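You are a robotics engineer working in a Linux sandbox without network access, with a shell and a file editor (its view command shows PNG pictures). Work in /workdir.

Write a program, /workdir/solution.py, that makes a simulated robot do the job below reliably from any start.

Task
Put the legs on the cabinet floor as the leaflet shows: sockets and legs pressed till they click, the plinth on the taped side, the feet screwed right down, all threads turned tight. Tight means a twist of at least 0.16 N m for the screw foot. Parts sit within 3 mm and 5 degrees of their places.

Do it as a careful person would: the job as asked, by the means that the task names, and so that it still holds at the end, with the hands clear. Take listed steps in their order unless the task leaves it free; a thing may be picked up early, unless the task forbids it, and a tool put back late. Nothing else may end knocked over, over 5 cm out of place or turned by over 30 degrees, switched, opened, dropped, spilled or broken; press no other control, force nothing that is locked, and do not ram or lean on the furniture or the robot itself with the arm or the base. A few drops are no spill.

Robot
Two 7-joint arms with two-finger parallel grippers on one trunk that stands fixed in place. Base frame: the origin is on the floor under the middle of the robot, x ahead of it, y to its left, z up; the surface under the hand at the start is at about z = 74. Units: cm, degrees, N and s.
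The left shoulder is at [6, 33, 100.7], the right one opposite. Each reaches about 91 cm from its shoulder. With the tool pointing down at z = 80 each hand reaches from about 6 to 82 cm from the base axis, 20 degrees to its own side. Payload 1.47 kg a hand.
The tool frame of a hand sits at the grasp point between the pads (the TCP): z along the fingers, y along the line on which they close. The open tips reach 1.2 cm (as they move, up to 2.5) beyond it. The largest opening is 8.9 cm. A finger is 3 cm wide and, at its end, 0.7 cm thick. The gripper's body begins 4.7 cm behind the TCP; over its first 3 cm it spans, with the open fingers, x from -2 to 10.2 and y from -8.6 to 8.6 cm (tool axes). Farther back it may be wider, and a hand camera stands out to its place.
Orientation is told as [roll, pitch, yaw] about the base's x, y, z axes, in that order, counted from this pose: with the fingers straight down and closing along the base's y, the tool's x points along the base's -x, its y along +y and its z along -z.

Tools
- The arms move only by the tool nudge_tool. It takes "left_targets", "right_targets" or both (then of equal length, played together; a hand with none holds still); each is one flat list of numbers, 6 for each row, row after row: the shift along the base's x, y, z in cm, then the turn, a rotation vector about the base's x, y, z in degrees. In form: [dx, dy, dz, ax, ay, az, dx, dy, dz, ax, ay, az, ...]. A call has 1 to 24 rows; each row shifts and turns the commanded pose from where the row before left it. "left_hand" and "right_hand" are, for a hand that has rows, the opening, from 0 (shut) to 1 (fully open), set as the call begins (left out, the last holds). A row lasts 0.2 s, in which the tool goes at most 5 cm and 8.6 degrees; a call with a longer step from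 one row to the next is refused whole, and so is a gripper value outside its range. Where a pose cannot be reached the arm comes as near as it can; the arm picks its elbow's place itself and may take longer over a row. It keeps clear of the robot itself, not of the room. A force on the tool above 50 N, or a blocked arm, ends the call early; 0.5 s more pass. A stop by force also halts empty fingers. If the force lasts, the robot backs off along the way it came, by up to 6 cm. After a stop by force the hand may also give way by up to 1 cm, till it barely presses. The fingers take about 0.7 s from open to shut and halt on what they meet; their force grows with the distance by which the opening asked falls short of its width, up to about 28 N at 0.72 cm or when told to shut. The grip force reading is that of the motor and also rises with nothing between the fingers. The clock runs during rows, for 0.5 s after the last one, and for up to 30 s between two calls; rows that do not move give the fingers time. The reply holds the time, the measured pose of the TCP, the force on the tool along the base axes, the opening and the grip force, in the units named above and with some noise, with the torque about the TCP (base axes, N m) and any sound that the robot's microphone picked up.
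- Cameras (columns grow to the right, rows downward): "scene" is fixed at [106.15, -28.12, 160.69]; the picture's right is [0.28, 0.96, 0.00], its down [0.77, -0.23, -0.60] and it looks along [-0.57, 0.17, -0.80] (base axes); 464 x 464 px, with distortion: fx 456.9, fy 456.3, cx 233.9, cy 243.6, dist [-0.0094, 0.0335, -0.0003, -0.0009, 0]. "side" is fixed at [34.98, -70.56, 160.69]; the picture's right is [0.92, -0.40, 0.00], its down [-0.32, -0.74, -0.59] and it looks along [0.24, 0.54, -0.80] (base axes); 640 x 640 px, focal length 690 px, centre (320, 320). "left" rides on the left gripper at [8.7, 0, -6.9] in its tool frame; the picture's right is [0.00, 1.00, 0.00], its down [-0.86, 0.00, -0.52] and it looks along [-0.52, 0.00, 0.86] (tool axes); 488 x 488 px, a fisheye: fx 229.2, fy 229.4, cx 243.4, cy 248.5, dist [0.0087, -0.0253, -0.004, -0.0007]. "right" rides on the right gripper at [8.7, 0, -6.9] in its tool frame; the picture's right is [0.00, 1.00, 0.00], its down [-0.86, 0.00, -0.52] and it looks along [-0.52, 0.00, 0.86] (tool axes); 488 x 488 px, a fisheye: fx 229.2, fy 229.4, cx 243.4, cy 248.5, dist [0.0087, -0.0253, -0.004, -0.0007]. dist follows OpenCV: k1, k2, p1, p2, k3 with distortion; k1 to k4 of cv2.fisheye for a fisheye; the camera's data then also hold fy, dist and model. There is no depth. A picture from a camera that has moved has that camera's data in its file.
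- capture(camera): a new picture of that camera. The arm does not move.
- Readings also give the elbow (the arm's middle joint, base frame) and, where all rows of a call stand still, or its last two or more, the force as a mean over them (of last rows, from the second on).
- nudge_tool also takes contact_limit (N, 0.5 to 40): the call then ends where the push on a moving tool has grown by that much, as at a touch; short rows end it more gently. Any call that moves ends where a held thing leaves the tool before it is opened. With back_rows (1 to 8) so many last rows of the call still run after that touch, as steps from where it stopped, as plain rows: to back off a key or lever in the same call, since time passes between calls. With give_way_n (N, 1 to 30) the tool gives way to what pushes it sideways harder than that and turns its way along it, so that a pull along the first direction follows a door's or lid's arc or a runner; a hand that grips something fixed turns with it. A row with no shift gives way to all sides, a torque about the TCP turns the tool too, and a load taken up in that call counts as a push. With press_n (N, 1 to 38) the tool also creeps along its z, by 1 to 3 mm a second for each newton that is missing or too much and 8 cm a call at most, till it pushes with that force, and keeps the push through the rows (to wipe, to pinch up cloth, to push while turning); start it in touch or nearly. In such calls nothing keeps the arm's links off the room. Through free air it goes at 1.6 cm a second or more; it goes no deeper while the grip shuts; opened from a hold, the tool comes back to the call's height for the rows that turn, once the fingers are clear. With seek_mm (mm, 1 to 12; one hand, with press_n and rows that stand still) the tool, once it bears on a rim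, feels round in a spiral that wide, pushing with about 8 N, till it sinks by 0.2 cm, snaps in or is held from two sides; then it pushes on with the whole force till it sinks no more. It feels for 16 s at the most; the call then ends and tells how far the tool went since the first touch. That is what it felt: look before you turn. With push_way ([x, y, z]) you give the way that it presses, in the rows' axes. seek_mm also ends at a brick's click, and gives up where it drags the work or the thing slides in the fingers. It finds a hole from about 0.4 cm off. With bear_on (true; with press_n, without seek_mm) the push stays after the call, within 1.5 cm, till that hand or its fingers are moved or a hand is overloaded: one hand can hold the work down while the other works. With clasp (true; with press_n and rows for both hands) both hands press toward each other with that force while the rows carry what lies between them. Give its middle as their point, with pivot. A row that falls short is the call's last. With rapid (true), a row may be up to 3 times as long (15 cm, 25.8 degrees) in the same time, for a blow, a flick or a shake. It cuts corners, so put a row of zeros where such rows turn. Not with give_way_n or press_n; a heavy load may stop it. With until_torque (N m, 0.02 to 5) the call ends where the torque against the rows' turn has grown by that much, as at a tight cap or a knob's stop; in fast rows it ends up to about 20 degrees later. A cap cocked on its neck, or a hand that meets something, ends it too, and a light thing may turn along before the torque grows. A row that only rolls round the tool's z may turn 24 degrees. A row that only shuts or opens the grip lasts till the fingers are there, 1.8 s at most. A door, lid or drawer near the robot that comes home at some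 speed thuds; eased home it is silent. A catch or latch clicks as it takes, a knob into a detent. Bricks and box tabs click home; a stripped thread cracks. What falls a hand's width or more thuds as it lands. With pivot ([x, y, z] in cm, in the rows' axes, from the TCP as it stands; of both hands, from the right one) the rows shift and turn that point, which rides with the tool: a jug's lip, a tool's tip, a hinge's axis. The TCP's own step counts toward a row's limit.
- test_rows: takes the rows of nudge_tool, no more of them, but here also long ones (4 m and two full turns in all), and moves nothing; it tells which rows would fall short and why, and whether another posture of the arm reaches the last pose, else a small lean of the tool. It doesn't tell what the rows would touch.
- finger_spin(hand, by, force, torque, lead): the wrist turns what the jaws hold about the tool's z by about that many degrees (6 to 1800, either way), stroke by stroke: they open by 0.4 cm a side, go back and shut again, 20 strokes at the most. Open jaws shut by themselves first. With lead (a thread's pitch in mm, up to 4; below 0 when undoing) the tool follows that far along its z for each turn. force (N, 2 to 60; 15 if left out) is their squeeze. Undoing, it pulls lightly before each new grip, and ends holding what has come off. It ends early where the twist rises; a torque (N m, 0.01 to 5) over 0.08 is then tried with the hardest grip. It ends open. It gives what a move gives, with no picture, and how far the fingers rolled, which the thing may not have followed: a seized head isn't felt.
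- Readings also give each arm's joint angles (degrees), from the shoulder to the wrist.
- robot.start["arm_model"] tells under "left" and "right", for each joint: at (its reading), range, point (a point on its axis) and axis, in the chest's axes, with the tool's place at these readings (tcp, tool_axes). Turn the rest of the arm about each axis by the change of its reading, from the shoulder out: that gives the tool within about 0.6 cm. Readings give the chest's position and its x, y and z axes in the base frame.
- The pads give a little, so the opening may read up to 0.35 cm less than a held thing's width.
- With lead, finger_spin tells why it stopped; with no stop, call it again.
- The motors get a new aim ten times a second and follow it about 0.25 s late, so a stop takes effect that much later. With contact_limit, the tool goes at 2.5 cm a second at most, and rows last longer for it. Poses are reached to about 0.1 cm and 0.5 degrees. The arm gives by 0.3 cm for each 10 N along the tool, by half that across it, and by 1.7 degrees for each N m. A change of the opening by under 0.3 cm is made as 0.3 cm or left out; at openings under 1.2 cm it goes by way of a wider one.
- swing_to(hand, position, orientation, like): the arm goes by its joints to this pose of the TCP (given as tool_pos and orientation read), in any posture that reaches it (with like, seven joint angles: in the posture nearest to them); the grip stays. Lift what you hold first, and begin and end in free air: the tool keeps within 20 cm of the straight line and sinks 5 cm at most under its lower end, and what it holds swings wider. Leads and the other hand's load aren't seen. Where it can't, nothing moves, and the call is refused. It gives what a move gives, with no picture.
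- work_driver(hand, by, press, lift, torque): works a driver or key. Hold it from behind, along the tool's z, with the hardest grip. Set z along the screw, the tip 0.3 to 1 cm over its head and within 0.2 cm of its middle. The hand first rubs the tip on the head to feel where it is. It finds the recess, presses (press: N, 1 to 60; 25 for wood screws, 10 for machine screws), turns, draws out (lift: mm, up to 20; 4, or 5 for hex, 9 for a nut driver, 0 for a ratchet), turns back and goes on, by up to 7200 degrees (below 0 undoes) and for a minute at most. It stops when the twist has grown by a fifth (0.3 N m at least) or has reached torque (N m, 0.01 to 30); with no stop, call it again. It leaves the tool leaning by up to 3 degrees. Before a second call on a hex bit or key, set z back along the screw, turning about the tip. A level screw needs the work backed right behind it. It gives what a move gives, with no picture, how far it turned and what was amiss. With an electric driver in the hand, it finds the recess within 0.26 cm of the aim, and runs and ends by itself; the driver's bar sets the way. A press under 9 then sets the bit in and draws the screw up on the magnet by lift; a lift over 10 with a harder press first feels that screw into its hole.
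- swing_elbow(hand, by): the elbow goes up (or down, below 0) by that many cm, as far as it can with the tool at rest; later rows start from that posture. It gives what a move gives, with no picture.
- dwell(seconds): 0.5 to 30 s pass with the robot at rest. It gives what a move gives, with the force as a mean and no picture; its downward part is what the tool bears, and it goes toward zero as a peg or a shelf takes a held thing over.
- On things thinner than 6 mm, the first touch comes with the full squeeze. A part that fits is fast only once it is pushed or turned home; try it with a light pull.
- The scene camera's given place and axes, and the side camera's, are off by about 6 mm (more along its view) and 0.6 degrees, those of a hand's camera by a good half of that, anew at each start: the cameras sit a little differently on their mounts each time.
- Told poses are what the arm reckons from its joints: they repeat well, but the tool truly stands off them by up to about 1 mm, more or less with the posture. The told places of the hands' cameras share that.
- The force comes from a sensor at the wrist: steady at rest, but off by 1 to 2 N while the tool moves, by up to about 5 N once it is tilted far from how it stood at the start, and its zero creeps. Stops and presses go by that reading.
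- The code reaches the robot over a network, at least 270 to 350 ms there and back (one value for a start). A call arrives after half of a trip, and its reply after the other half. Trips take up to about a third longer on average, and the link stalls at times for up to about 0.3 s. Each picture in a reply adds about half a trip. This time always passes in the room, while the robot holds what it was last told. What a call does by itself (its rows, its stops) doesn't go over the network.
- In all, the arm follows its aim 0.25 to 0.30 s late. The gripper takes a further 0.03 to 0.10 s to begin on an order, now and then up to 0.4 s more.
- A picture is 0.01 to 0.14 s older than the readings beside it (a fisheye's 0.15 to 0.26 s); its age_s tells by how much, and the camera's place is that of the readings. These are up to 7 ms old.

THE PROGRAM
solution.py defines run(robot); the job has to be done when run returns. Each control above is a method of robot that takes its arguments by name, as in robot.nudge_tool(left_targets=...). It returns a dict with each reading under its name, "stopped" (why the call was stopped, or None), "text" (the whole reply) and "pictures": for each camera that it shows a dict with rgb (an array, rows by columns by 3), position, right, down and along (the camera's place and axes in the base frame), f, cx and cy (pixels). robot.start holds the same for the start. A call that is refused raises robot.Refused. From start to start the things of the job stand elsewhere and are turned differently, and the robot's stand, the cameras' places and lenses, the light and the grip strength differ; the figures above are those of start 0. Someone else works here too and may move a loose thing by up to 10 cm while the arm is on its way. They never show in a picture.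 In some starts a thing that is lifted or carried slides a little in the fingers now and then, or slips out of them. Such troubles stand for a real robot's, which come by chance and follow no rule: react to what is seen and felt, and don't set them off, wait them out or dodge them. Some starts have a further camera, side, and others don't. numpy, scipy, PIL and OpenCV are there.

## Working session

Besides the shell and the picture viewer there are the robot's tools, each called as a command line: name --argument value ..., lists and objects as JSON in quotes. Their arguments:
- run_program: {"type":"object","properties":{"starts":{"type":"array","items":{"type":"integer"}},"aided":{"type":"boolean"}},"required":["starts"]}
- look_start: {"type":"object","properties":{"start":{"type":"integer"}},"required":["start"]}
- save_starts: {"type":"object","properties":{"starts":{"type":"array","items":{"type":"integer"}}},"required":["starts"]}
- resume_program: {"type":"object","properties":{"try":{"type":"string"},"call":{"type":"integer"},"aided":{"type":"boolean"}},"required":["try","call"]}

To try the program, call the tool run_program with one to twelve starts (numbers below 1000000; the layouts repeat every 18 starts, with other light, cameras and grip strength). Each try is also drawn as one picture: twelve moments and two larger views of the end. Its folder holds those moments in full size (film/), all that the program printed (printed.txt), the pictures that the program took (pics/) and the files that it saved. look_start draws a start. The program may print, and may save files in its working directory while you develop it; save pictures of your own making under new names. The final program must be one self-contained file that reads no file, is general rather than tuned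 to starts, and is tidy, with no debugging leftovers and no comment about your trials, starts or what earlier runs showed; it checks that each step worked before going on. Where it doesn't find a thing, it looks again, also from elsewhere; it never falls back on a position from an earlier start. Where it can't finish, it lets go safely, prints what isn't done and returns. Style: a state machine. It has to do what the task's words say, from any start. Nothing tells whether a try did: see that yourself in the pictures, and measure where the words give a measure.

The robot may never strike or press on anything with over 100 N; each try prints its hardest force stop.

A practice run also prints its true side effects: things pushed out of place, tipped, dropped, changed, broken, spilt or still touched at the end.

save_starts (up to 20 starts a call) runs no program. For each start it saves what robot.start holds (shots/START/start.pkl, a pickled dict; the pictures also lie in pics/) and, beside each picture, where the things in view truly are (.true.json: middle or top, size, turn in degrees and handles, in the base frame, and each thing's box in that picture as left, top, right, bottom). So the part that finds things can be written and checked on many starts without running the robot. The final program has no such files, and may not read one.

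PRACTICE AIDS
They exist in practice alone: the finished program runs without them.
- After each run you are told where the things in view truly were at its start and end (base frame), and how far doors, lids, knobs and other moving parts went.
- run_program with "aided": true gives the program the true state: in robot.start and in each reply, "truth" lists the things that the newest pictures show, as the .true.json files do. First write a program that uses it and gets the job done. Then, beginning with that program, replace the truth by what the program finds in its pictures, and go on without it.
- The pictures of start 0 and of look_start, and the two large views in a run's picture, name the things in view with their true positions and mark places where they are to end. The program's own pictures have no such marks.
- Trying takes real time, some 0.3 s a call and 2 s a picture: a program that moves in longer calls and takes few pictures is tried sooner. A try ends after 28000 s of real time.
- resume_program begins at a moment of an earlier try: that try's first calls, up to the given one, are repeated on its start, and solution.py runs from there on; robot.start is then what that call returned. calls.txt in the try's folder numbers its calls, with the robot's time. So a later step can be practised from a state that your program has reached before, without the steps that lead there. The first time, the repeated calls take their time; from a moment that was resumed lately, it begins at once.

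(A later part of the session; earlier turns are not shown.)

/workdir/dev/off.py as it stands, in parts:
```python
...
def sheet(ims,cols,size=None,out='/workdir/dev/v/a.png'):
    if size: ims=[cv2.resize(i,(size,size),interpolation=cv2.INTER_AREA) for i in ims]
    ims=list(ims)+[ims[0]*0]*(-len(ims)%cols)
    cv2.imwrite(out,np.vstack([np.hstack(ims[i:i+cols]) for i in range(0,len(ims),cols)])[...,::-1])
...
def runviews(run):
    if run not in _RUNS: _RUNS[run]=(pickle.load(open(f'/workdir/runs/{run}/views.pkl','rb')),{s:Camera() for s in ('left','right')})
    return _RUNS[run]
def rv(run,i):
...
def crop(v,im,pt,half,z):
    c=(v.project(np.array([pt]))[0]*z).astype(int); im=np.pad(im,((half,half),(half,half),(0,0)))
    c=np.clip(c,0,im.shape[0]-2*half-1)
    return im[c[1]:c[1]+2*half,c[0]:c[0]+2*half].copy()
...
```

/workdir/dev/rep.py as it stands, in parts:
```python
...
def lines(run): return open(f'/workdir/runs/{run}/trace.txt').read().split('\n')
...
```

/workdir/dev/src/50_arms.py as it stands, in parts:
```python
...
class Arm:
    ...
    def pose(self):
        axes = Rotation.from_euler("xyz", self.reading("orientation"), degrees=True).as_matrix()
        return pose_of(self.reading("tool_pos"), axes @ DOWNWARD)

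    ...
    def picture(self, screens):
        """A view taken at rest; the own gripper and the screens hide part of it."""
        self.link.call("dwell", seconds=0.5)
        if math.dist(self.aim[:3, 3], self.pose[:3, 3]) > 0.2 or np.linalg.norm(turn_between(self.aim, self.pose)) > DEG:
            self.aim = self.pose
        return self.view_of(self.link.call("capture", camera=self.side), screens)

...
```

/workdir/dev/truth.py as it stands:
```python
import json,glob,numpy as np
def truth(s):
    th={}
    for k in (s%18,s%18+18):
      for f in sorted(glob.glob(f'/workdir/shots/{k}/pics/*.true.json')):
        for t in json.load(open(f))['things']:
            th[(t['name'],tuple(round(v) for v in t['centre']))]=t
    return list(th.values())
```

```bash
cd /workdir; cat dev/log.py dev/rep.py dev/off.py dev/ed.py dev/build.sh; cat dev/truth.txt | head -60
```

```text
import pickle, time, traceback, os
_LOG = []; _VIEWS = []
def _p(p): return '(%.2f %.2f %.2f y%.1f t%.1f)' % (*p[:3, 3], yaw_of(p) / DEG, np.linalg.norm(tilt_of(p[:3, 2])) / DEG)
def _t(p):
    y, t = yaw_and_tilt(p); return '[%.2f %.2f %.2f y%.0f l%.0f]' % (*p[:3, 3], y / DEG, np.linalg.norm(t) / DEG)
_out = open('trace.txt', 'w')
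def _w(*a): print(*a, file=_out, flush=True)
_call = Link.call
def _logged(self, control, **kw):
    try:
        r = _call(self, control, **kw)
    except self.robot.Refused as e:
        _w('      REFUSED', control, str(e)[:200]); raise
    self.n = getattr(self, 'n', 0) + 1
    if 'truth' in r and r['truth']: self.truth = r['truth']
    side = kw.get('hand') or kw.get('camera') or ('left' if 'left_targets' in kw else 'right' if 'right_targets' in kw else getattr(self, 'side', 'left'))
    self.side = side
    ex = [l[:170] for l in r['text'].split('\n') if l and not l.startswith(('left_', 'right_', 'chest', 'clock', 'left joints', 'right joints', 'stopped in row'))]
    opts = ' '.join(f'{k[:7]}={round(v, 2) if isinstance(v, float) else v}' for k, v in kw.items() if not k.endswith('targets') and k not in ('hand', 'position', 'orientation', 'like', 'push_way'))
    rows = len(kw.get(side + '_targets', ())) // 6
    if 'left_tool_pos' in r:
        _w('    ', self.n, r['clock'], side[0], control[:5], rows, opts, r[side + '_tool_pos'], r[side + '_orientation'], 'F', r[side + '_force'], 'T', r[side + '_torque'], 'w', r[side + '_width'], 'q', [round(q) for q in r[side + '_joint angles']], r['stopped'] or '', *ex)
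    elif control == 'test_rows':
        if 'fall short' in r['text']: _w('    ', self.n, 'test', r['text'][:400].replace('\n', ' | '))
    return r
Link.call = _logged
_KINDS = {'leg socket': SOCKET, 'cabinet leg': LEG, 'screw foot': FOOT, 'plinth board': PLINTH, 'cabinet floor panel': PANEL}
_MID = {SOCKET: (0, 0, 0.85), LEG: (0, 0, 3.9), FOOT: (0, 0, 1.6), PLINTH: (0, 2.8, 3.4), PANEL: (0, 0, -0.9)}
def _err(job, th):
    c = carry(th.pose, _MID[th.kind]); T = [t for t in getattr(job.link, 'truth', []) if _KINDS.get(t['name']) is th.kind]
    if not T: return ''
    t = min(T, key=lambda t: math.dist(t['centre'], c))
    return 'err %s true yaw %s tilt %s' % (np.round(c - t['centre'], 2), t['yaw'], t['tilt'])
def _wrap_state(name):
    f = getattr(Job, name)
    def g(self, *a):
        t = time.time(); _w('==', name, 'call', getattr(self.link, 'n', 0), 'clock', self.link.reply['clock'])
        self.state = name
        try:
            return f(self, *a)
        except Trouble as e:
            _w('  TROUBLE', e); raise
        finally:
            m = self.move
            if name == 'choose' and m: _w('  move', m.start.part.kind.name, m.arm.side, 'cost %.1f' % m.cost, 'site', m.end.site, _p(m.start.part.pose), _t(m.pick), _t(m.place), '%.1fs' % (time.time() - t))
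            if name == 'take_stock':
                _w('  stock %.1fs' % (time.time() - t), 'missing', [k.name for k in self.bench.missing()])
                for th in self.bench.things: _w('    ', th.kind.name, _p(th.pose))
            if name in ('choose', 'recover', 'finish'):
                pickle.dump(_VIEWS, open('views.pkl', 'wb'))
    g.__name__ = name
    setattr(Job, name, g)
for _n in 'find_panel calibrate survey take_stock choose pick carry aim set_down insert press screw recover inspect finish put_back'.split():
    if hasattr(Job, _n): _wrap_state(_n)
_look = Job.look
def _looked(self, arm):
    global _JOB
    _JOB = self
    v = _look(self, arm)
    _VIEWS.append(dict(tag=self.state, n=self.link.n, side=arm.side, pic=v.picture, tool=arm.pose, width=arm.width, truth=getattr(self.link, 'truth', None),
                       other=self.arms[arm.side == 'left'].pose, mount=arm.camera.mount, held=self.held,
                       part=self.bench.things.index(self.move.start.part) if self.move and self.move.start.part in self.bench.things else None,
                       things=[(t.kind.name, t.pose) for t in self.bench.things]))
    _w('   view', len(_VIEWS) - 1)
    return v
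Job.look = _looked
_fit = fit
def fit(things, views, others, slack, *a, **k):
    b = things[0].pose; s = _fit(things, views, others, slack, *a, **k)
    if '_JOB' in globals() and _JOB.state in ('pick', 'aim', 'press', 'screw', 'inspect', 'insert') and things[0].kind in _MID:
        _w('   fit', things[0].kind.name, '%.2f' % s, _p(things[0].pose), 'moved', np.round(things[0].pose[:3, 3] - b[:3, 3], 2), np.round(turn_between(b, things[0].pose) / DEG, 1), _err(_JOB, things[0]))
    return s
_setback = Job.setback
def _sb(self, what, state):
    _w('  SETBACK', what); print(getattr(self.link, 'n', 0), end=' '); return _setback(self, what, state)
Job.setback = _sb
"""usage: rep.py RUN [grep-states] : compact report of a run's trace"""
import sys,re,glob
def lines(run): return open(f'/workdir/runs/{run}/trace.txt').read().split('\n')
def short(l,q=False):
    if not q: l=re.sub(r' q \[.*?\]','',l)
    l=l.replace(',','').replace('the force on the tool changed by as much as was asked','TOUCH').replace('it sank and bears again or is held from two sides','SANK').replace('the torque grew by the amount asked','TORQUE')
    l=re.sub(r'; the commanded pose.*?(?= the (left|right) tool went| heard|$)','',l); l=re.sub(r'stopped in row (\d+) \(\w+ hand\):',r'r\1',l); l=re.sub(r'the \w+ tool went since the first touch:','went',l)
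    return re.sub(r'^ +',' ',l)
if __name__=='__main__':
    L=lines(sys.argv[1]); a,b=int(sys.argv[2]),int(sys.argv[3]); n=0
    for l in L:
        m=re.match(r'     (\d+) ',l) or re.match(r'== \w+ call (\d+)',l)
        if m: n=int(m.group(1))
        if a<=n<=b and l: print(short(l,len(sys.argv)>4)[:260])
import sys,glob,pickle,numpy as np,cv2
sys.path.insert(0,'/workdir/dev')
from sol import *
import sol
from truth import truth
class FakeArm0:
    def __init__(s,side): s.side=side; s.mount=np.eye(4); s.gains=np.ones(3)/140
def sets():
    return sorted((int(f.split('start')[1].split('/')[0]),f) for f in glob.glob('/workdir/runs/00[89]_start*/views.pkl'))
def views_of(f):
    L=pickle.load(open(f,'rb')); arms={s:Camera() for s in ('left','right')}
    V=[]
    for v in L:
        scr=[s.at(v['tool']) for s in finger_shapes(v['width'])+PALM]+[s.at(v['other']) for s in finger_shapes(8.9)+PALM+WRIST]
        w=View(v['pic'],arms[v['side']],scr); w.side=v["side"]; w.tag=v['tag']; w.tool=v['tool']; V.append(w)
    return V,arms
def sheet(ims,cols,size=None,out='/workdir/dev/v/a.png'):
    if size: ims=[cv2.resize(i,(size,size),interpolation=cv2.INTER_AREA) for i in ims]
    ims=list(ims)+[ims[0]*0]*(-len(ims)%cols)
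    cv2.imwrite(out,np.vstack([np.hstack(ims[i:i+cols]) for i in range(0,len(ims),cols)])[...,::-1])
def true_panel(s):
    t=[t for t in truth(s) if 'panel' in t['name']][0]
    return flat_pose(t['centre'][0],t['centre'][1],75.8,t['yaw']*DEG)
def draw(v,things,others=(),z=1,box=None):
    im=(255*np.clip(v.rgb/2.0,0,1)**0.7).astype(np.uint8)
    im=cv2.resize(im,None,fx=z,fy=z,interpolation=cv2.INTER_CUBIC)
    for t in things:
        oth=[s for o in things if o is not t for s in o.shapes]+list(others)
        for m in matches_of([t],[v],oth,0.2):
            ok=m.weights*(np.abs(m.misses())<1.2)>0.5
            for p,k in zip(m.pixels(),ok): cv2.circle(im,tuple(int(round(x*16)) for x in (p+0.5)*z-0.5),16 if z>1 else 10,(0,255,0) if k else (255,0,0),-1,cv2.LINE_AA,4)
    return im
def pr(p): return '(%.2f %.2f %.2f yaw %.1f tilt %.1f)'%(*p[:3,3],yaw_of(p)/DEG,np.linalg.norm(tilt_of(p[:3,2]))/DEG)
KINDS={k.name:k for k in (PANEL,SOCKET,LEG,FOOT,PLINTH,LEAFLET,BOARD)}
def loaded(s):
    V,cams=views_of(dict(sets())[s]); m,th=pickle.load(open('/workdir/dev/v/found.pkl','rb'))[s]
    for c,x in zip(cams.values(),m): c.mount=x
    return V,[Thing(KINDS[n],p) for n,p in th]
def true_parts(s):
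    out=[]
    for t in truth(s):
        n=t['name'].split()[-1]
        if n in('socket','leg','foot') and t['tilt']==0:
            k=KINDS[n]; z={'socket':76.4,'leg':75.4,'foot':round(t['centre'][2]-1.6,1)}[n]
            out.append(Thing(k,flat_pose(*t['centre'][:2],z,t['yaw']*DEG)))
    return out
_RUNS={}
def runviews(run):
    if run not in _RUNS: _RUNS[run]=(pickle.load(open(f'/workdir/runs/{run}/views.pkl','rb')),{s:Camera() for s in ('left','right')})
    return _RUNS[run]
def rv(run,i):
    L,cams=runviews(run); v=L[i]; cam=cams[v['side']]
    def mk(v):
        cam.mount=v['mount']
        scr=[s.at(v['tool']) for s in finger_shapes(v['width'])+PALM]+[s.at(v['other']) for s in finger_shapes(8.9)+PALM+WRIST]
        return View(v['pic'],cam,scr)
    if cam.gains is None: mk([u for u in L if u['side']==v['side']][0])
    w=mk(v); w.d=v; w.things=[Thing(KINDS[n],p) for n,p in v['things']]; w.part=w.things[v['part']] if v['part'] is not None else None
    if v['held'] is not None: w.part.pose=v['tool']@v['held']
    return w
def crop(v,im,pt,half,z):
    c=(v.project(np.array([pt]))[0]*z).astype(int); im=np.pad(im,((half,half),(half,half),(0,0)))
    c=np.clip(c,0,im.shape[0]-2*half-1)
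    return im[c[1]:c[1]+2*half,c[0]:c[0]+2*half].copy()
def dim_mask(v,im):
    m=cv2.resize(v.is_open.astype(np.uint8),im.shape[1::-1],interpolation=cv2.INTER_NEAREST)
    e=cv2.morphologyEx(m,cv2.MORPH_GRADIENT,np.ones((2,2),np.uint8))>0; im[e]=(255,255,0); return im
def sub(f,a,b):
    import glob
    f=glob.glob(f'/workdir/dev/src/{f}*.py')[0] if not f.endswith('.py') else f
    s=open(f).read(); assert s.count(a)==1,(f,a[:60],s.count(a)); open(f,'w').write(s.replace(a,b))
def between(f,a,z,b):
    """replace from the start of a up to (not including) z"""
    import glob
    f=glob.glob(f'/workdir/dev/src/{f}*.py')[0] if not f.endswith('.py') else f
    s=open(f).read(); assert s.count(a)==1,(f,a[:60],s.count(a)); i=s.index(a); j=s.index(z,i+1) if z else len(s); open(f,'w').write(s[:i]+b+s[j:])
#!/bin/bash
# usage: dev/build.sh [extra files appended]
cd /workdir
python - "$@" <<'P'
import sys,glob
fs=sorted(glob.glob('dev/src/*.py'))
open('dev/sol.py','w').write('\n\n\n'.join(open(f).read().strip('\n') for f in fs)+'\n')
if sys.argv[1:]!=['-n']:
    open('solution.py','w').write('\n\n\n'.join(open(f).read().strip('\n') for f in fs+sys.argv[1:])+'\n')
P
=== start 0 ['left', 'right', 'scene', 'side']
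   cabinet floor panel [55.1, -15.5, 74.9] [28.0, 27.0, 1.8] 86.0 0 {}
   cabinet leg [45.4, 8.5, 79.3] [2.9, 2.9, 7.8] -90.0 0 {}
   cabinet leg [52.8, 8.5, 79.3] [2.9, 2.9, 7.8] -90.0 0 {}
   cabinet leg [60.2, 8.5, 79.3] [2.9, 2.9, 7.8] -90.0 0 {}
   cabinet leg [75.1, 14.7, 75.4] [2.9, 2.9, 7.8] -6.0 90 {}
   foot board [56.5, -42.5, 76.1] [21.0, 30.0, 4.2] -90.0 0 {}
   leg board [56.5, 14.5, 75.2] [21.0, 30.0, 2.4] -90.0 0 {}
   leg socket [45.4, 19.3, 77.2] [5.8, 5.8, 3.9] -90.0 0 {}
   leg socket [52.8, 19.3, 77.2] [5.8, 5.8, 3.9] -90.0 0 {}
   leg socket [60.2, 19.3, 77.2] [5.8, 5.8, 3.9] -90.0 0 {}
   leg socket [67.6, 19.3, 77.2] [5.8, 5.8, 3.9] -90.0 0 {}
   plinth board [56.5, -46.1, 79.8] [28.0, 7.2, 6.8] 0.0 0 {}
   screw foot [45.4, -36.3, 76.3] [4.8, 4.8, 3.2] -90.0 0 {}
   screw foot [52.8, -36.3, 76.3] [4.8, 4.8, 3.2] -90.0 0 {}
   screw foot [60.2, -36.3, 76.3] [4.8, 4.8, 3.2] -90.0 0 {}
   screw foot [67.6, -36.3, 76.3] [4.8, 4.8, 3.2] -90.0 0 {}
=== start 1 ['left', 'right', 'scene', 'side']
   cabinet floor panel [64.4, -1.8, 74.9] [28.0, 27.0, 1.8] -93.0 0 {}
   cabinet leg [56.0, 21.6, 79.3] [2.9, 2.9, 7.8] -95.0 0 {}
   cabinet leg [63.4, 21.0, 79.3] [2.9, 2.9, 7.8] -95.0 0 {}
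   cabinet leg [70.7, 20.4, 79.3] [2.9, 2.9, 7.8] -95.0 0 {}
   cabinet leg [85.0, 22.0, 75.4] [2.9, 2.9, 7.8] 5.0 90 {}
   foot board [68.9, -31.9, 76.1] [21.0, 30.0, 4.2] -91.0 0 {}
   leg socket [56.9, 32.4, 77.2] [5.8, 5.8, 3.9] -95.0 0 {}
   leg socket [64.3, 31.8, 77.2] [5.8, 5.8, 3.9] -95.0 0 {}
   leg socket [71.6, 31.1, 77.2] [5.8, 5.8, 3.9] -95.0 0 {}
   leg socket [79.0, 30.5, 77.2] [5.8, 5.8, 3.9] -95.0 0 {}
   plinth board [68.9, -35.4, 79.8] [28.0, 7.2, 6.8] -1.0 0 {}
   screw foot [58.0, -25.4, 76.3] [4.8, 4.8, 3.2] -91.0 0 {}
   screw foot [65.4, -25.6, 76.3] [4.8, 4.8, 3.2] -91.0 0 {}
   screw foot [72.8, -25.7, 76.3] [4.8, 4.8, 3.2] -91.0 0 {}
   screw foot [80.2, -25.9, 76.3] [4.8, 4.8, 3.2] -91.0 0 {}
=== start 2 ['left', 'right', 'scene', 'side']
   cabinet floor panel [62.5, -19.0, 74.9] [28.0, 27.0, 1.8] -90.0 0 {}
   cabinet leg [50.4, 3.5, 79.3] [2.9, 2.9, 7.8] -90.0 0 {}
   cabinet leg [57.8, 3.5, 79.3] [2.9, 2.9, 7.8] -90.0 0 {}
   cabinet leg [65.2, 3.5, 79.3] [2.9, 2.9, 7.8] -90.0 0 {}
   cabinet leg [80.7, -1.2, 75.4] [2.9, 2.9, 7.8] -15.0 90 {}
   foot board [61.9, -48.0, 76.1] [21.0, 30.0, 4.2] -79.0 0 {}
   leg board [61.5, 9.5, 75.2] [21.0, 30.0, 2.4] -90.0 0 {}
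   leg socket [50.4, 14.3, 77.2] [5.8, 5.8, 3.9] -90.0 0 {}
   leg socket [57.8, 14.3, 77.2] [5.8, 5.8, 3.9] -90.0 0 {}
   leg socket [65.2, 14.3, 77.2] [5.8, 5.8, 3.9] -90.0 0 {}
   leg socket [72.6, 14.3, 77.2] [5.8, 5.8, 3.9] -90.0 0 {}
   plinth board [62.6, -51.5, 79.8] [28.0, 7.2, 6.8] 11.0 0 {}
   screw foot [49.9, -43.9, 76.3] [4.8, 4.8, 3.2] -79.0 0 {}
   screw foot [57.2, -42.6, 76.3] [4.8, 4.8, 3.2] -79.0 0 {}
   screw foot [64.4, -41.2, 76.3] [4.8, 4.8, 3.2] -79.0 0 {}
   screw foot [71.7, -39.9, 76.3] [4.8, 4.8, 3.2] -79.0 0 {}
=== start 3 ['left', 'right', 'scene', 'side']
   cabinet floor panel [62.0, -13.0, 74.9] [28.0, 27.0, 1.8] -88.0 0 {}
   cabinet leg [50.4, 8.5, 79.3] [2.9, 2.9, 7.8] -90.0 0 {}
   cabinet leg [57.8, 8.5, 79.3] [2.9, 2.9, 7.8] -90.0 0 {}
   cabinet leg [65.2, 8.5, 79.3] [2.9, 2.9, 7.8] -90.0 0 {}
   cabinet leg [79.7, 12.1, 75.4] [2.9, 2.9, 7.8] 12.0 90 {}
   foot board [63.4, -42.3, 76.1] [21.0, 30.0, 4.2] -84.0 0 {}
   leg board [61.5, 14.5, 75.2] [21.0, 30.0, 2.4] -90.0 0 {}
   leg socket [50.4, 19.3, 77.2] [5.8, 5.8, 3.9] -90.0 0 {}
   leg socket [57.8, 19.3, 77.2] [5.8, 5.8, 3.9] -90.0 0 {}
```

```bash
cd /workdir; ls runs | head -50; for s in 1; do grep -n "SETBACK\|  move" runs/011_start$s/trace.txt | head -30; done; python dev/rep.py 011_start1 60 135
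```

```text
002_start9
003_start0
004_start6
005_start6
006_start6
008_start10
008_start4
009_start11
009_start17
009_start2
009_start32
009_start49
009_start5
009_start8
009_start9
010_start6
011_start0
011_start1
011_start11
011_start13
011_start14
011_start16
011_start17
011_start2
011_start4
011_start5
011_start8
011_start9
75:  move socket left cost 4.3 site 3 (79.04 30.46 76.40 y85.2 t0.0) [78.57 30.50 79.86 y175 l25] [71.86 -11.87 79.26 y176 l25] 3.1s
100:  SETBACK the socket missed its place
112:  SETBACK the socket missed its place
124:  SETBACK the socket missed its place
197:  move socket right cost 8.4 site 3 (56.93 32.36 76.40 y85.2 t0.0) [56.85 31.51 79.88 y-95 l35] [72.82 -13.34 79.28 y-93 l35] 1.4s
226:  move socket left cost 0.8 site 2 (79.04 30.53 76.40 y85.2 t0.0) [78.85 30.55 79.68 y175 l10] [73.68 6.44 79.07 y177 l10] 0.6s
251:  SETBACK the socket missed its place
263:  SETBACK the socket missed its place
275:  SETBACK the socket missed its place
348:  move socket left cost 3.5 site 2 (78.48 30.82 77.60 y98.2 t24.0) [79.11 30.92 81.13 y-172 l11] [73.85 6.28 79.28 y174 l35] 0.7s
373:  SETBACK the socket slipped out
441:  move socket left cost 0.0 site 1 (64.27 31.74 76.40 y85.2 t0.0) [64.27 31.74 79.46 y175 l0] [56.98 -11.03 78.85 y174 l0] 2.4s
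472:  move socket left cost 0.0 site 0 (71.67 31.11 76.40 y85.2 t0.0) [71.67 31.11 79.46 y175 l0] [58.85 7.88 78.85 y175 l0] 1.8s
495:  SETBACK the socket missed its place
507:  SETBACK the socket missed its place
519:  SETBACK the socket missed its place
592:  move socket left cost 1.6 site 0 (71.64 31.36 77.60 y108.4 t24.0) [72.57 31.67 80.96 y-162 l1] [58.41 7.81 79.26 y175 l25] 1.8s
617:  SETBACK the socket slipped out
685:  SETBACK no socket can be taken
751:  SETBACK no socket can be taken
817:  SETBACK no socket can be taken
 61 79.9 r nudge 15 right_h=1.0 [63.95 -1.77 90.99] [0.1 24.8 -151.5] F [-0.2 0.1 -0.3] T [0.01 -0.07 0.0] w 8.88 
 62 81.2 r dwell 0 seconds=0.5 [63.95 -1.79 90.97] [0.1 24.8 -151.3] F [0.0 -0.2 -0.2] T [0.05 -0.02 0.03] w 8.88 
 view 10
 66 87.6 r nudge 19 right_h=1.0 [63.94 -1.77 90.97] [-0.3 -0.2 88.5] F [-0.2 0.2 -0.2] T [-0.04 -0.04 -0.02] w 8.88 
 67 89.0 r dwell 0 seconds=0.5 [63.94 -1.76 90.97] [-0.2 -0.2 88.5] F [-0.3 -0.3 -0.1] T [0.04 -0.05 -0.01] w 8.88 
 view 11
 71 93.5 r nudge 11 right_h=1.0 [55.88 -29.77 96.94] [-0.2 -0.4 64.0] F [-0.2 0.0 0.2] T [-0.01 -0.02 -0.01] w 8.88 
 72 94.8 r dwell 0 seconds=0.5 [55.92 -29.78 96.96] [-0.2 -0.3 64.0] F [-0.2 0.0 -0.1] T [-0.01 -0.03 -0.01] w 8.88 
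 view 12
 76 98.8 r nudge 8 right_h=1.0 [71.86 -31.79 96.97] [0.0 -0.4 121.4] F [0.0 -0.3 -0.3] T [0.04 0.0 -0.01] w 8.88 
 77 100.2 r dwell 0 seconds=0.5 [71.88 -31.81 96.97] [0.0 -0.4 121.3] F [-0.2 -0.2 0.1] T [0.01 -0.02 -0.01] w 8.88 
 view 13
 81 105.7 r nudge 16 right_h=1.0 [71.94 -31.76 96.99] [-0.1 -0.1 -118.8] F [-0.2 -0.3 0.0] T [0.04 -0.03 0.0] w 8.88 
 82 107.1 r dwell 0 seconds=0.5 [71.93 -31.75 96.99] [-0.1 -0.1 -119.0] F [-0.3 -0.1 -0.2] T [0.01 -0.05 0.0] w 8.88 
 view 14
 86 111.0 r nudge 8 right_h=1.0 [55.9 -31.77 96.9] [0.0 -0.4 -58.6] F [-0.4 0.0 -0.1] T [-0.01 -0.05 -0.01] w 8.88 
 87 112.3 r dwell 0 seconds=0.5 [55.92 -31.77 96.93] [0.0 -0.4 -58.8] F [-0.2 0.0 0.0] T [0.0 -0.03 -0.01] w 8.88 
 view 15
== take_stock call 88 clock 112.3
 stock 91.8s missing []
 panel (64.42 -1.90 75.79 y-93.5 t0.0)
 leaflet (91.72 -4.10 74.00 y-8.3 t0.0)
 board (67.55 26.58 76.40 y-4.8 t0.0)
 board (68.86 -31.92 76.40 y-1.4 t0.0)
 plinth (68.71 -38.35 76.36 y-1.4 t0.0)
 socket (71.66 31.08 76.40 y85.2 t0.0)
 socket (64.27 31.70 76.40 y85.2 t0.0)
 socket (56.92 32.32 76.40 y85.2 t0.0)
 socket (79.04 30.46 76.40 y85.2 t0.0)
 foot (57.93 -25.47 74.70 y0.0 t0.0)
 foot (72.70 -25.82 74.70 y0.0 t0.0)
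 foot (65.31 -25.65 74.70 y0.0 t0.0)
 foot (80.09 -26.00 74.70 y0.0 t0.0)
 leg (85.24 17.96 75.43 y94.5 t90.0)
 leg (63.34 20.85 75.40 y0.0 t0.0)
 leg (70.72 20.25 75.40 y0.0 t0.0)
 leg (55.95 21.50 75.40 y0.0 t0.0)
== choose call 88 clock 112.3
 move socket left cost 4.3 site 3 (79.04 30.46 76.40 y85.2 t0.0) [78.57 30.50 79.86 y175 l25] [71.86 -11.87 79.26 y176 l25] 3.1s
== pick call 88 clock 112.3
 91 138.2 r nudge 8 right_h=1.0 [44.03 -46.9 102.97] [-0.1 -0.2 -100.1] F [-0.2 0.0 0.2] T [-0.01 -0.03 0.0] w 8.88 
 92 140.3 r swing 0  [44.02 -46.99 102.95] [-0.1 -0.2 -100.1] F [0.0 -0.3 0.0] T [0.02 0.0 -0.01] w 8.88 
 95 145.6 l nudge 18 left_ha=0.66 [78.57 30.52 87.5] [-0.1 25.0 174.8] F [-1.4 -0.8 -0.1] T [0.1 -0.18 0.07] w 5.8 
 96 147.2 l dwell 0 seconds=0.5 [78.57 30.53 87.55] [-0.1 25.1 174.8] F [-1.4 -0.7 0.1] T [0.09 -0.17 0.08] w 5.8 
 view 16
 fit socket 1.00 (79.04 30.57 76.40 y85.2 t0.0) moved [0.  0.1 0. ] [0. 0. 0.] err [0.04 0.07 0.05] true yaw -95.0 tilt 0
 98 149.0 l nudge 1  [78.51 30.62 84.83] [-0.1 25.0 174.8] F [-1.4 -0.9 -0.1] T [0.11 -0.17 0.08] w 5.8 
 99 152.8 l nudge 13 contact=5 [78.55 30.61 79.86] [-0.1 25.0 174.8] F [-1.3 -0.8 0.0] T [0.11 -0.18 0.07] w 5.8 
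 101 154.9 l nudge 3 left_ha=0.0 [78.55 30.63 79.91] [-0.1 25.1 174.8] F [-1.3 -0.7 0.2] T [0.11 -0.17 0.07] w 3.93 
 102 157.1 l nudge 5  [78.57 30.63 84.91] [-0.1 25.1 174.8] F [-1.1 -0.6 0.0] T [0.1 -0.14 0.07] w 3.93 
== carry call 102 clock 157.1
 105 161.6 l nudge 14  [71.89 -11.88 84.3] [0.1 25.0 176.3] F [-1.4 -0.7 -0.2] T [0.1 -0.18 0.07] w 3.89 
== aim call 105 clock 161.6
 106 163.0 l dwell 0 seconds=0.5 [71.9 -11.86 84.32] [0.1 25.0 176.3] F [-1.5 -0.7 -0.2] T [0.1 -0.2 0.08] w 3.89 
 view 17
 fit socket 0.82 (72.31 -11.89 80.86 y86.3 t0.1) moved [-0.06  0.    0.  ] [ 0.  0. -0.] err [0.01 0.01 0.11] true yaw -87.0 tilt 1
 fit socket 0.82 (72.30 -11.89 80.86 y86.3 t0.9) moved [-0.07  0.    0.01] [ 0.1  0.9 -0. ] err [0.01 0.01 0.11] true yaw -87.0 tilt 1
 fit panel 0.98 (64.53 -1.84 75.79 y-93.5 t0.0) moved [0.11 0.05 0.  ] [0. 0. 0.] err [ 0.13 -0.04 -0.01] true yaw -93.0 tilt 0
== insert call 107 clock 163.0
 108 165.2 l nudge 2  [72.0 -11.84 80.78] [0.1 25.0 176.3] F [-1.6 -1.1 -0.7] T [0.14 -0.21 0.1] w 3.89 
 109 167.3 l nudge 11 contact=7 [72.05 -11.88 80.4] [0.1 25.1 176.3] F [-1.2 -0.6 0.2] T [0.09 -0.18 0.07] w 3.89 r6 TOUCH
 110 185.0 l nudge 3 press_n=22 seek_mm=4 [72.1 -11.84 80.36] [0.4 25.2 176.3] F [-2.5 -1.2 7.5] T [0.2 -0.14 0.09] w 3.89  went [-0.02 0.0 -0.05]
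 111 186.8 l nudge 4  [72.04 -11.7 83.33] [-0.3 25.0 175.2] F [-1.3 -0.8 -0.1] T [0.1 -0.16 0.07] w 3.89 
 SETBACK the socket missed its place
== aim call 111 clock 186.8
 112 188.2 l dwell 0 seconds=0.5 [72.06 -11.7 83.36] [-0.3 25.1 175.2] F [-1.3 -0.8 -0.1] T [0.1 -0.17 0.07] w 3.89 
 view 18
 fit socket 0.94 (72.39 -11.71 79.87 y85.3 t0.3) moved [-0.09  0.01 -0.03] [0. 0. 0.] err [-0.01 -0.01  0.02] true yaw -87.0 tilt 3
 fit socket 0.94 (72.33 -11.71 79.82 y85.3 t3.0) moved [-0.15  0.01 -0.08] [0.2 3.  0. ] err [-0.03 -0.01 -0.04] true yaw -87.0 tilt 3
 fit panel 1.00 (64.55 -1.90 75.79 y-93.4 t0.0) moved [ 0.02 -0.06  0.  ] [0.  0.  0.1] err [ 0.05 -0.1  -0.01] true yaw -93.0 tilt 0
== insert call 113 clock 188.2
 114 190.3 l nudge 2  [72.27 -11.96 81.41] [0.7 25.2 176.9] F [-1.4 -0.5 1.4] T [0.06 -0.12 0.05] w 3.89 
 115 192.4 l nudge 11 contact=7 [72.15 -11.86 80.36] [0.4 24.8 176.8] F [-1.7 -0.8 0.6] T [0.13 -0.18 0.1] w 3.89 r6 TOUCH
 116 203.0 l nudge 3 press_n=22 seek_mm=4 [71.6 -12.5 80.34] [0.8 25.5 176.5] F [-1.0 -3.2 7.1] T [0.09 -0.22 0.06] w 3.89  went [-0.56 -0.62 0.0]
 117 204.8 l nudge 4  [71.45 -12.19 83.46] [0.4 24.9 176.3] F [-1.3 -0.9 -0.4] T [0.12 -0.18 0.09] w 3.89 
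 SETBACK the socket missed its place
== aim call 117 clock 204.8
 118 206.2 l dwell 0 seconds=0.5 [71.48 -12.17 83.45] [0.4 24.9 176.3] F [-1.6 -0.6 -0.3] T [0.08 -0.21 0.07] w 3.89 
 view 19
 fit socket 0.96 (71.74 -12.21 79.91 y86.1 t0.4) moved [-0.06  0.   -0.05] [ 0.  0. -0.] err [-0.06 -0.   -0.14] true yaw -86.0 tilt 6
 fit socket 0.94 (71.65 -12.20 79.79 y86.1 t3.8) moved [-0.14  0.01 -0.16] [ 0.2  3.6 -0. ] err [-0.09 -0.   -0.26] true yaw -86.0 tilt 6
 fit panel 1.00 (64.73 -2.10 75.79 y-93.1 t0.0) moved [ 0.17 -0.2   0.  ] [0.  0.  0.3] err [ 0.03 -0.1  -0.01] true yaw -93.0 tilt 0
== insert call 119 clock 206.2
 120 209.0 l nudge 2  [72.49 -12.08 81.07] [-0.2 24.8 177.1] F [-1.5 -0.6 -0.3] T [0.09 -0.19 0.07] w 3.89 
 121 211.4 l nudge 11 contact=7 [72.51 -12.08 80.3] [-0.2 24.8 177.1] F [-1.4 -0.4 0.1] T [0.08 -0.16 0.08] w 3.89 r7 TOUCH
 122 228.9 l nudge 3 press_n=22 seek_mm=4 [71.98 -12.42 80.32] [0.3 25.8 175.5] F [-0.3 -2.0 8.5] T [-0.09 -0.25 0.08] w 3.89  went [-0.51 -0.32 -0.01]
 123 231.8 l nudge 5  [71.78 -12.0 83.14] [-0.1 25.2 175.3] F [-1.3 -0.7 -0.2] T [0.09 -0.16 0.08] w 3.89 
 SETBACK the socket missed its place
== put_back call 123 clock 231.8
 126 237.1 l nudge 14  [78.28 30.92 83.7] [-0.1 24.1 175.4] F [-1.2 -0.4 -0.2] T [0.06 -0.16 0.05] w 3.89 
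== set_down call 126 clock 237.1
 127 238.4 l nudge 2  [78.57 30.86 80.92] [0.0 24.9 175.3] F [-4.7 -0.6 13.1] T [-0.11 -0.09 0.03] w 3.89 
 128 239.8 l nudge 11 contact=2 [78.55 30.85 80.92] [-0.1 25.1 175.1] F [-1.7 -0.5 0.6] T [0.03 -0.17 0.05] w 3.89 r3 TOUCH
 129 241.7 l nudge 3 left_ha=0.66 [78.55 30.85 80.92] [-0.1 25.0 175.1] F [-1.3 -0.4 0.0] T [0.05 -0.17 0.06] w 5.88 
 130 244.1 l nudge 3  [78.59 30.92 85.86] [-0.1 25.0 175.1] F [-1.4 -0.7 0.1] T [0.09 -0.17 0.09] w 5.88 
== survey call 130 clock 244.1
 133 250.0 l nudge 20 left_ha=1.0 [62.7 -0.79 90.9] [0.1 -0.1 59.3] F [0.0 0.3 0.4] T [-0.04 0.0 0.01] w 8.88 
 134 251.3 l dwell 0 seconds=0.5 [62.69 -0.77 90.92] [0.0 -0.1 59.3] F [0.0 0.3 0.2] T [-0.04 0.0 0.01] w 8.88 
 view 20
```

```bash
cd /workdir; cat > dev/a1.py <<'E'
import sys,re,glob
from rep import lines
for run in sorted(glob.glob('/workdir/runs/01[01]_*')):
    run=run.split('/')[-1]; L=lines(run); st=None; mv=None; out=[]
    for i,l in enumerate(L):
        if l.startswith('== '): st=l.split()[1]
        if l.startswith('  move'):
            if mv: print(run[4:],mv,' | '.join(out))
            mv=None; out=[]
            if 'socket' in l:
                m=re.search(r'move socket (\w+) cost (\S+) site (\S+) \(.* y(\S+) t(\S+)\) \[.* y(\S+) l(\S+)\] \[.* y(\S+) l(\S+)\]',l)
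                mv='%s s%s t%s g%d l%s'%(m[1][0],m[3],m[5],round((float(m[6])-float(m[4]))%180),m[7])
        if mv and st=='aim' and 'fit socket' in l and 'fit socket' in L[i+1]:
            m=re.search(r' y(\S+) t(\S+)\).*true yaw (\S+) tilt (\S+)',l)
            if m: out.append('dy %.1f T%s'%((float(m[3])-float(m[1])+90)%180-90,m[4]))
        if mv and st=='aim' and 'fit panel' in l:
            m=re.search(r' y(\S+) t.*err \[(.*)\] true yaw (\S+)',l)
            if m and out: out[-1]+=' pe[%s]'%(' '.join(m[2].split()[:2]))
        if mv and st=='insert' and 'seek' in l and out: out[-1]+=' seek'
        if mv and 'SETBACK' in l and out: out[-1]+=' X'
        if mv and 'snap' in l and out: out[-1]+=' snap'
    if mv: print(run[4:],mv,' | '.join(out))
E
cd dev; python a1.py
```

```text
start6 r s3 t0.0 g90 l10 
start6 l s2 t0.0 g90 l0 
start6 r s1 t0.0 g90 l0 
start6 l s0 t0.0 g90 l0 
start0 r s0 t0.0 g90 l10 dy 0.0 T0 pe[-0.04 -0.06] seek snap
start0 l s1 t0.0 g90 l10 dy -0.5 T0 pe[-0.11 -0.13] seek snap
start0 r s2 t0.0 g90 l0 dy 0.4 T0 pe[-0.07 0.03] snap
start0 l s3 t0.0 g90 l0 dy -0.4 T0 pe[-0.18 -0.13] seek snap
start1 l s3 t0.0 g90 l25 dy 6.7 T1 pe[0.13 -0.04] seek X | dy 7.7 T3 pe[0.05 -0.1] seek X | dy 7.9 T6 pe[0.03 -0.1] seek X
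start1 r s3 t0.0 g180 l35 dy -3.9 T2 pe[-0.03 -0.1] seek snap
start1 l s2 t0.0 g90 l10 dy -5.9 T0 pe[0.03 -0.01] seek X | dy -6.8 T3 pe[-0.03 -0.03] seek X | dy -7.7 T3 pe[0.04 -0.06] seek X
start1 l s2 t24.0 g90 l11 dy -19.8 T24 pe[0.01 -0.05] seek X
start1 l s1 t0.0 g90 l0 dy -0.2 T1 pe[0.01 0.] seek snap
start1 l s0 t0.0 g90 l0 dy 6.5 T0 pe[0.02 -0.09] seek X | dy 7.4 T0 pe[0.02 -0.08] seek X | dy 7.4 T0 pe[-0.06 -0.1] seek X
start1 l s0 t24.0 g90 l1 dy -15.4 T24 pe[0.02 -0.06] seek X X X X
start11 r s3 t0.0 g90 l10 dy 0.4 T0 pe[0.1 -0.05] seek snap
start11 l s2 t0.0 g90 l10 dy 0.4 T0 pe[0.07 0.01] seek snap
start11 l s1 t0.0 g90 l0 dy 0.1 T0 pe[0.12 0.03] seek snap
start11 l s0 t0.0 g90 l0 dy -0.2 T0 pe[0.12 0.08] seek snap
start13 l s1 t0.0 g90 l15 dy -0.6 T0 pe[-0.16 0.01] seek snap
start13 l s3 t0.0 g90 l0 dy 0.0 T0 pe[0.02 0.08] snap
start13 l s2 t0.0 g90 l0 dy -0.6 T0 pe[-0.01 0.16] seek snap
start13 l s0 t0.0 g90 l0 dy 0.1 T0 pe[-0.12 0.11] snap
start14 r s3 t0.0 g90 l35 dy -5.3 T1 pe[0.01 0.06] seek X | dy -5.9 T2 pe[-0. 0.] seek X | dy -6.1 T3 pe[-0.04 -0.04] seek X
start14 r s3 t0.0 g180 l40 
start14 r s3 t0.0 g90 l35 dy 5.8 T1 pe[0.01 0.07] seek X | dy 7.3 T3 pe[-0. 0.03] seek X | dy 8.9 T10 pe[-0.04 0.05] seek X
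start14 r s3 t0.0 g180 l35 dy -0.5 T0 pe[0.1 -0.06] seek snap
start14 l s2 t0.0 g90 l20 dy -5.8 T1 pe[-0.01 -0.05] seek X | dy -7.2 T5 pe[0.04 0.] seek X | dy -13.6 T4 pe[0.01 0.04] seek X
start14 l s2 t24.0 g90 l16 dy 83.1 T24 pe[-0.06 -0.02] seek X
start14 l sNone t24.0 g4 l31 
start14 l sNone t24.0 g4 l31 
start14 l sNone t24.0 g4 l31 
start14 l s1 t0.0 g90 l10 
start14 r s1 t24.0 g90 l4 
start14 r s1 t24.0 g90 l9 dy -1.8 T1 pe[-0. 0.06] seek snap
start14 l s0 t0.0 g90 l0 dy -0.2 T0 pe[0.02 0.01] seek snap X X X
start16 l s2 t0.0 g90 l15 dy 0.0 T0 pe[-0.02 -0.19] seek snap
start16 r s3 t0.0 g90 l10 dy -0.1 T0 pe[-0.03 -0.14] seek snap
start16 r s1 t0.0 g90 l0 dy -0.2 T0 pe[-0.1 -0.11] seek snap
start16 l s0 t0.0 g90 l0 dy 0.5 T0 pe[-0.06 -0.09] seek snap
start17 r s3 t0.0 g90 l10 dy 0.0 T0 pe[-0.11 0.07] seek snap
start17 l s2 t0.0 g90 l0 dy -0.1 T0 pe[-0.06 0.07] snap
start17 l s0 t0.0 g90 l0 dy -0.6 T0 pe[-0.17 -0.14] seek snap
start17 r s1 t0.0 g180 l0 dy 0.1 T0 pe[-0.07 0.1] seek snap
start2 r s3 t0.0 g90 l20 dy -0.1 T0 pe[-0.03 -0.05] seek snap
start2 r s2 t0.0 g90 l10 dy 5.1 T0 pe[-0.06 -0.11] seek X | dy 6.3 T2 pe[0.02 -0.02] seek X | dy 6.7 T1 pe[0.03 -0.02] seek X
start2 r s2 t0.0 g180 l10 
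start2 r s2 t0.0 g0 l10 dy 0.0 T0 pe[-0.04 -0.11] seek snap
start2 l s0 t0.0 g90 l10 dy -0.2 T0 pe[0.12 0.02] seek snap
start2 r s1 t0.0 g90 l0 dy -0.2 T0 pe[-0.01 -0.11] seek snap
start4 l s2 t0.0 g90 l30 dy -0.1 T0 pe[-0.05 -0.33] seek snap
start4 r s3 t0.0 g90 l20 dy 0.1 T0 pe[-0.09 -0.02] seek snap
start4 r s1 t0.0 g90 l10 dy -0.1 T0 pe[-0.09 -0.1] seek snap
start4 l s0 t0.0 g90 l0 dy 0.2 T0 pe[-0.06 -0.12] seek snap
start5 l s3 t0.0 g90 l10 dy 0.3 T0 pe[-0.11 0.11] seek snap
start5 r s1 t0.0 g90 l0 dy -0.4 T0 pe[-0.02 0.2]
start5 l s0 t0.0 g90 l10 dy -0.4 T0 pe[0. 0.04] seek
start5 l s2 t0.0 g90 l0 dy 0.5 T0 pe[-0.07 0.1] seek snap
start8 l s0 t0.0 g90 l0 dy -0.5 T0 pe[-0.05 0.03] seek snap
start8 r s3 t0.0 g90 l0 dy -0.6 T0 pe[-0.12 0.04] seek snap
start8 r s1 t0.0 g90 l0 dy -6.9 T0 pe[-0.1 0.1] seek X | dy -7.5 T0 pe[-0.12 0.01] seek X | dy -8.1 T0 pe[-0.09 -0.] seek X
start8 r s1 t0.0 g180 l0 dy 1.2 T0 pe[-0.03 0.07] seek snap
start8 l s2 t0.0 g90 l0 dy 0.4 T0 pe[-0.01 0.05] seek
start9 r s2 t0.0 g180 l20 dy 0.0 T0 pe[-0.03 -0.1] seek snap
start9 l s0 t0.0 g180 l15 dy -4.0 T2 pe[0.01 -0.21] seek snap
start9 l s3 t0.0 g90 l15 dy 0.0 T0 pe[-0.09 -0.18] seek snap
start9 l s1 t0.0 g90 l0 dy 0.4 T0 pe[0. -0.14] seek snap
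```

```bash
cd /workdir/dev; ./build.sh -n; cat > x2.py <<'E'
from off import *
ims=[]
for run,idx in (('011_start1',None),('011_start8',None),('011_start2',None)):
    L,_=runviews(run)
    k=0
    for i,d in enumerate(L):
        if d['tag']=='aim' and d['part'] is not None and d['things'][d['part']][0]=='socket' and L[i-1]['tag']=='pick':
            v=rv(run,i); im=(255*np.clip(v.rgb/1.2,0,1)**0.5).astype(np.uint8)
            im=cv2.resize(v.picture['rgb'],None,fx=3,fy=3,interpolation=cv2.INTER_CUBIC)
            im=(255*(im/255.)**0.5).astype(np.uint8)
            c=crop(v,im,v.part.pose[:3,3]+Z*1.0,200,3); cv2.putText(c,'%s %d'%(run[9:],i),(5,20),0,0.6,(255,0,0),2); ims.append(c); k+=1
            if k==4: break
sheet(ims,4)
E
python x2.py
```

```text
(no output)
```

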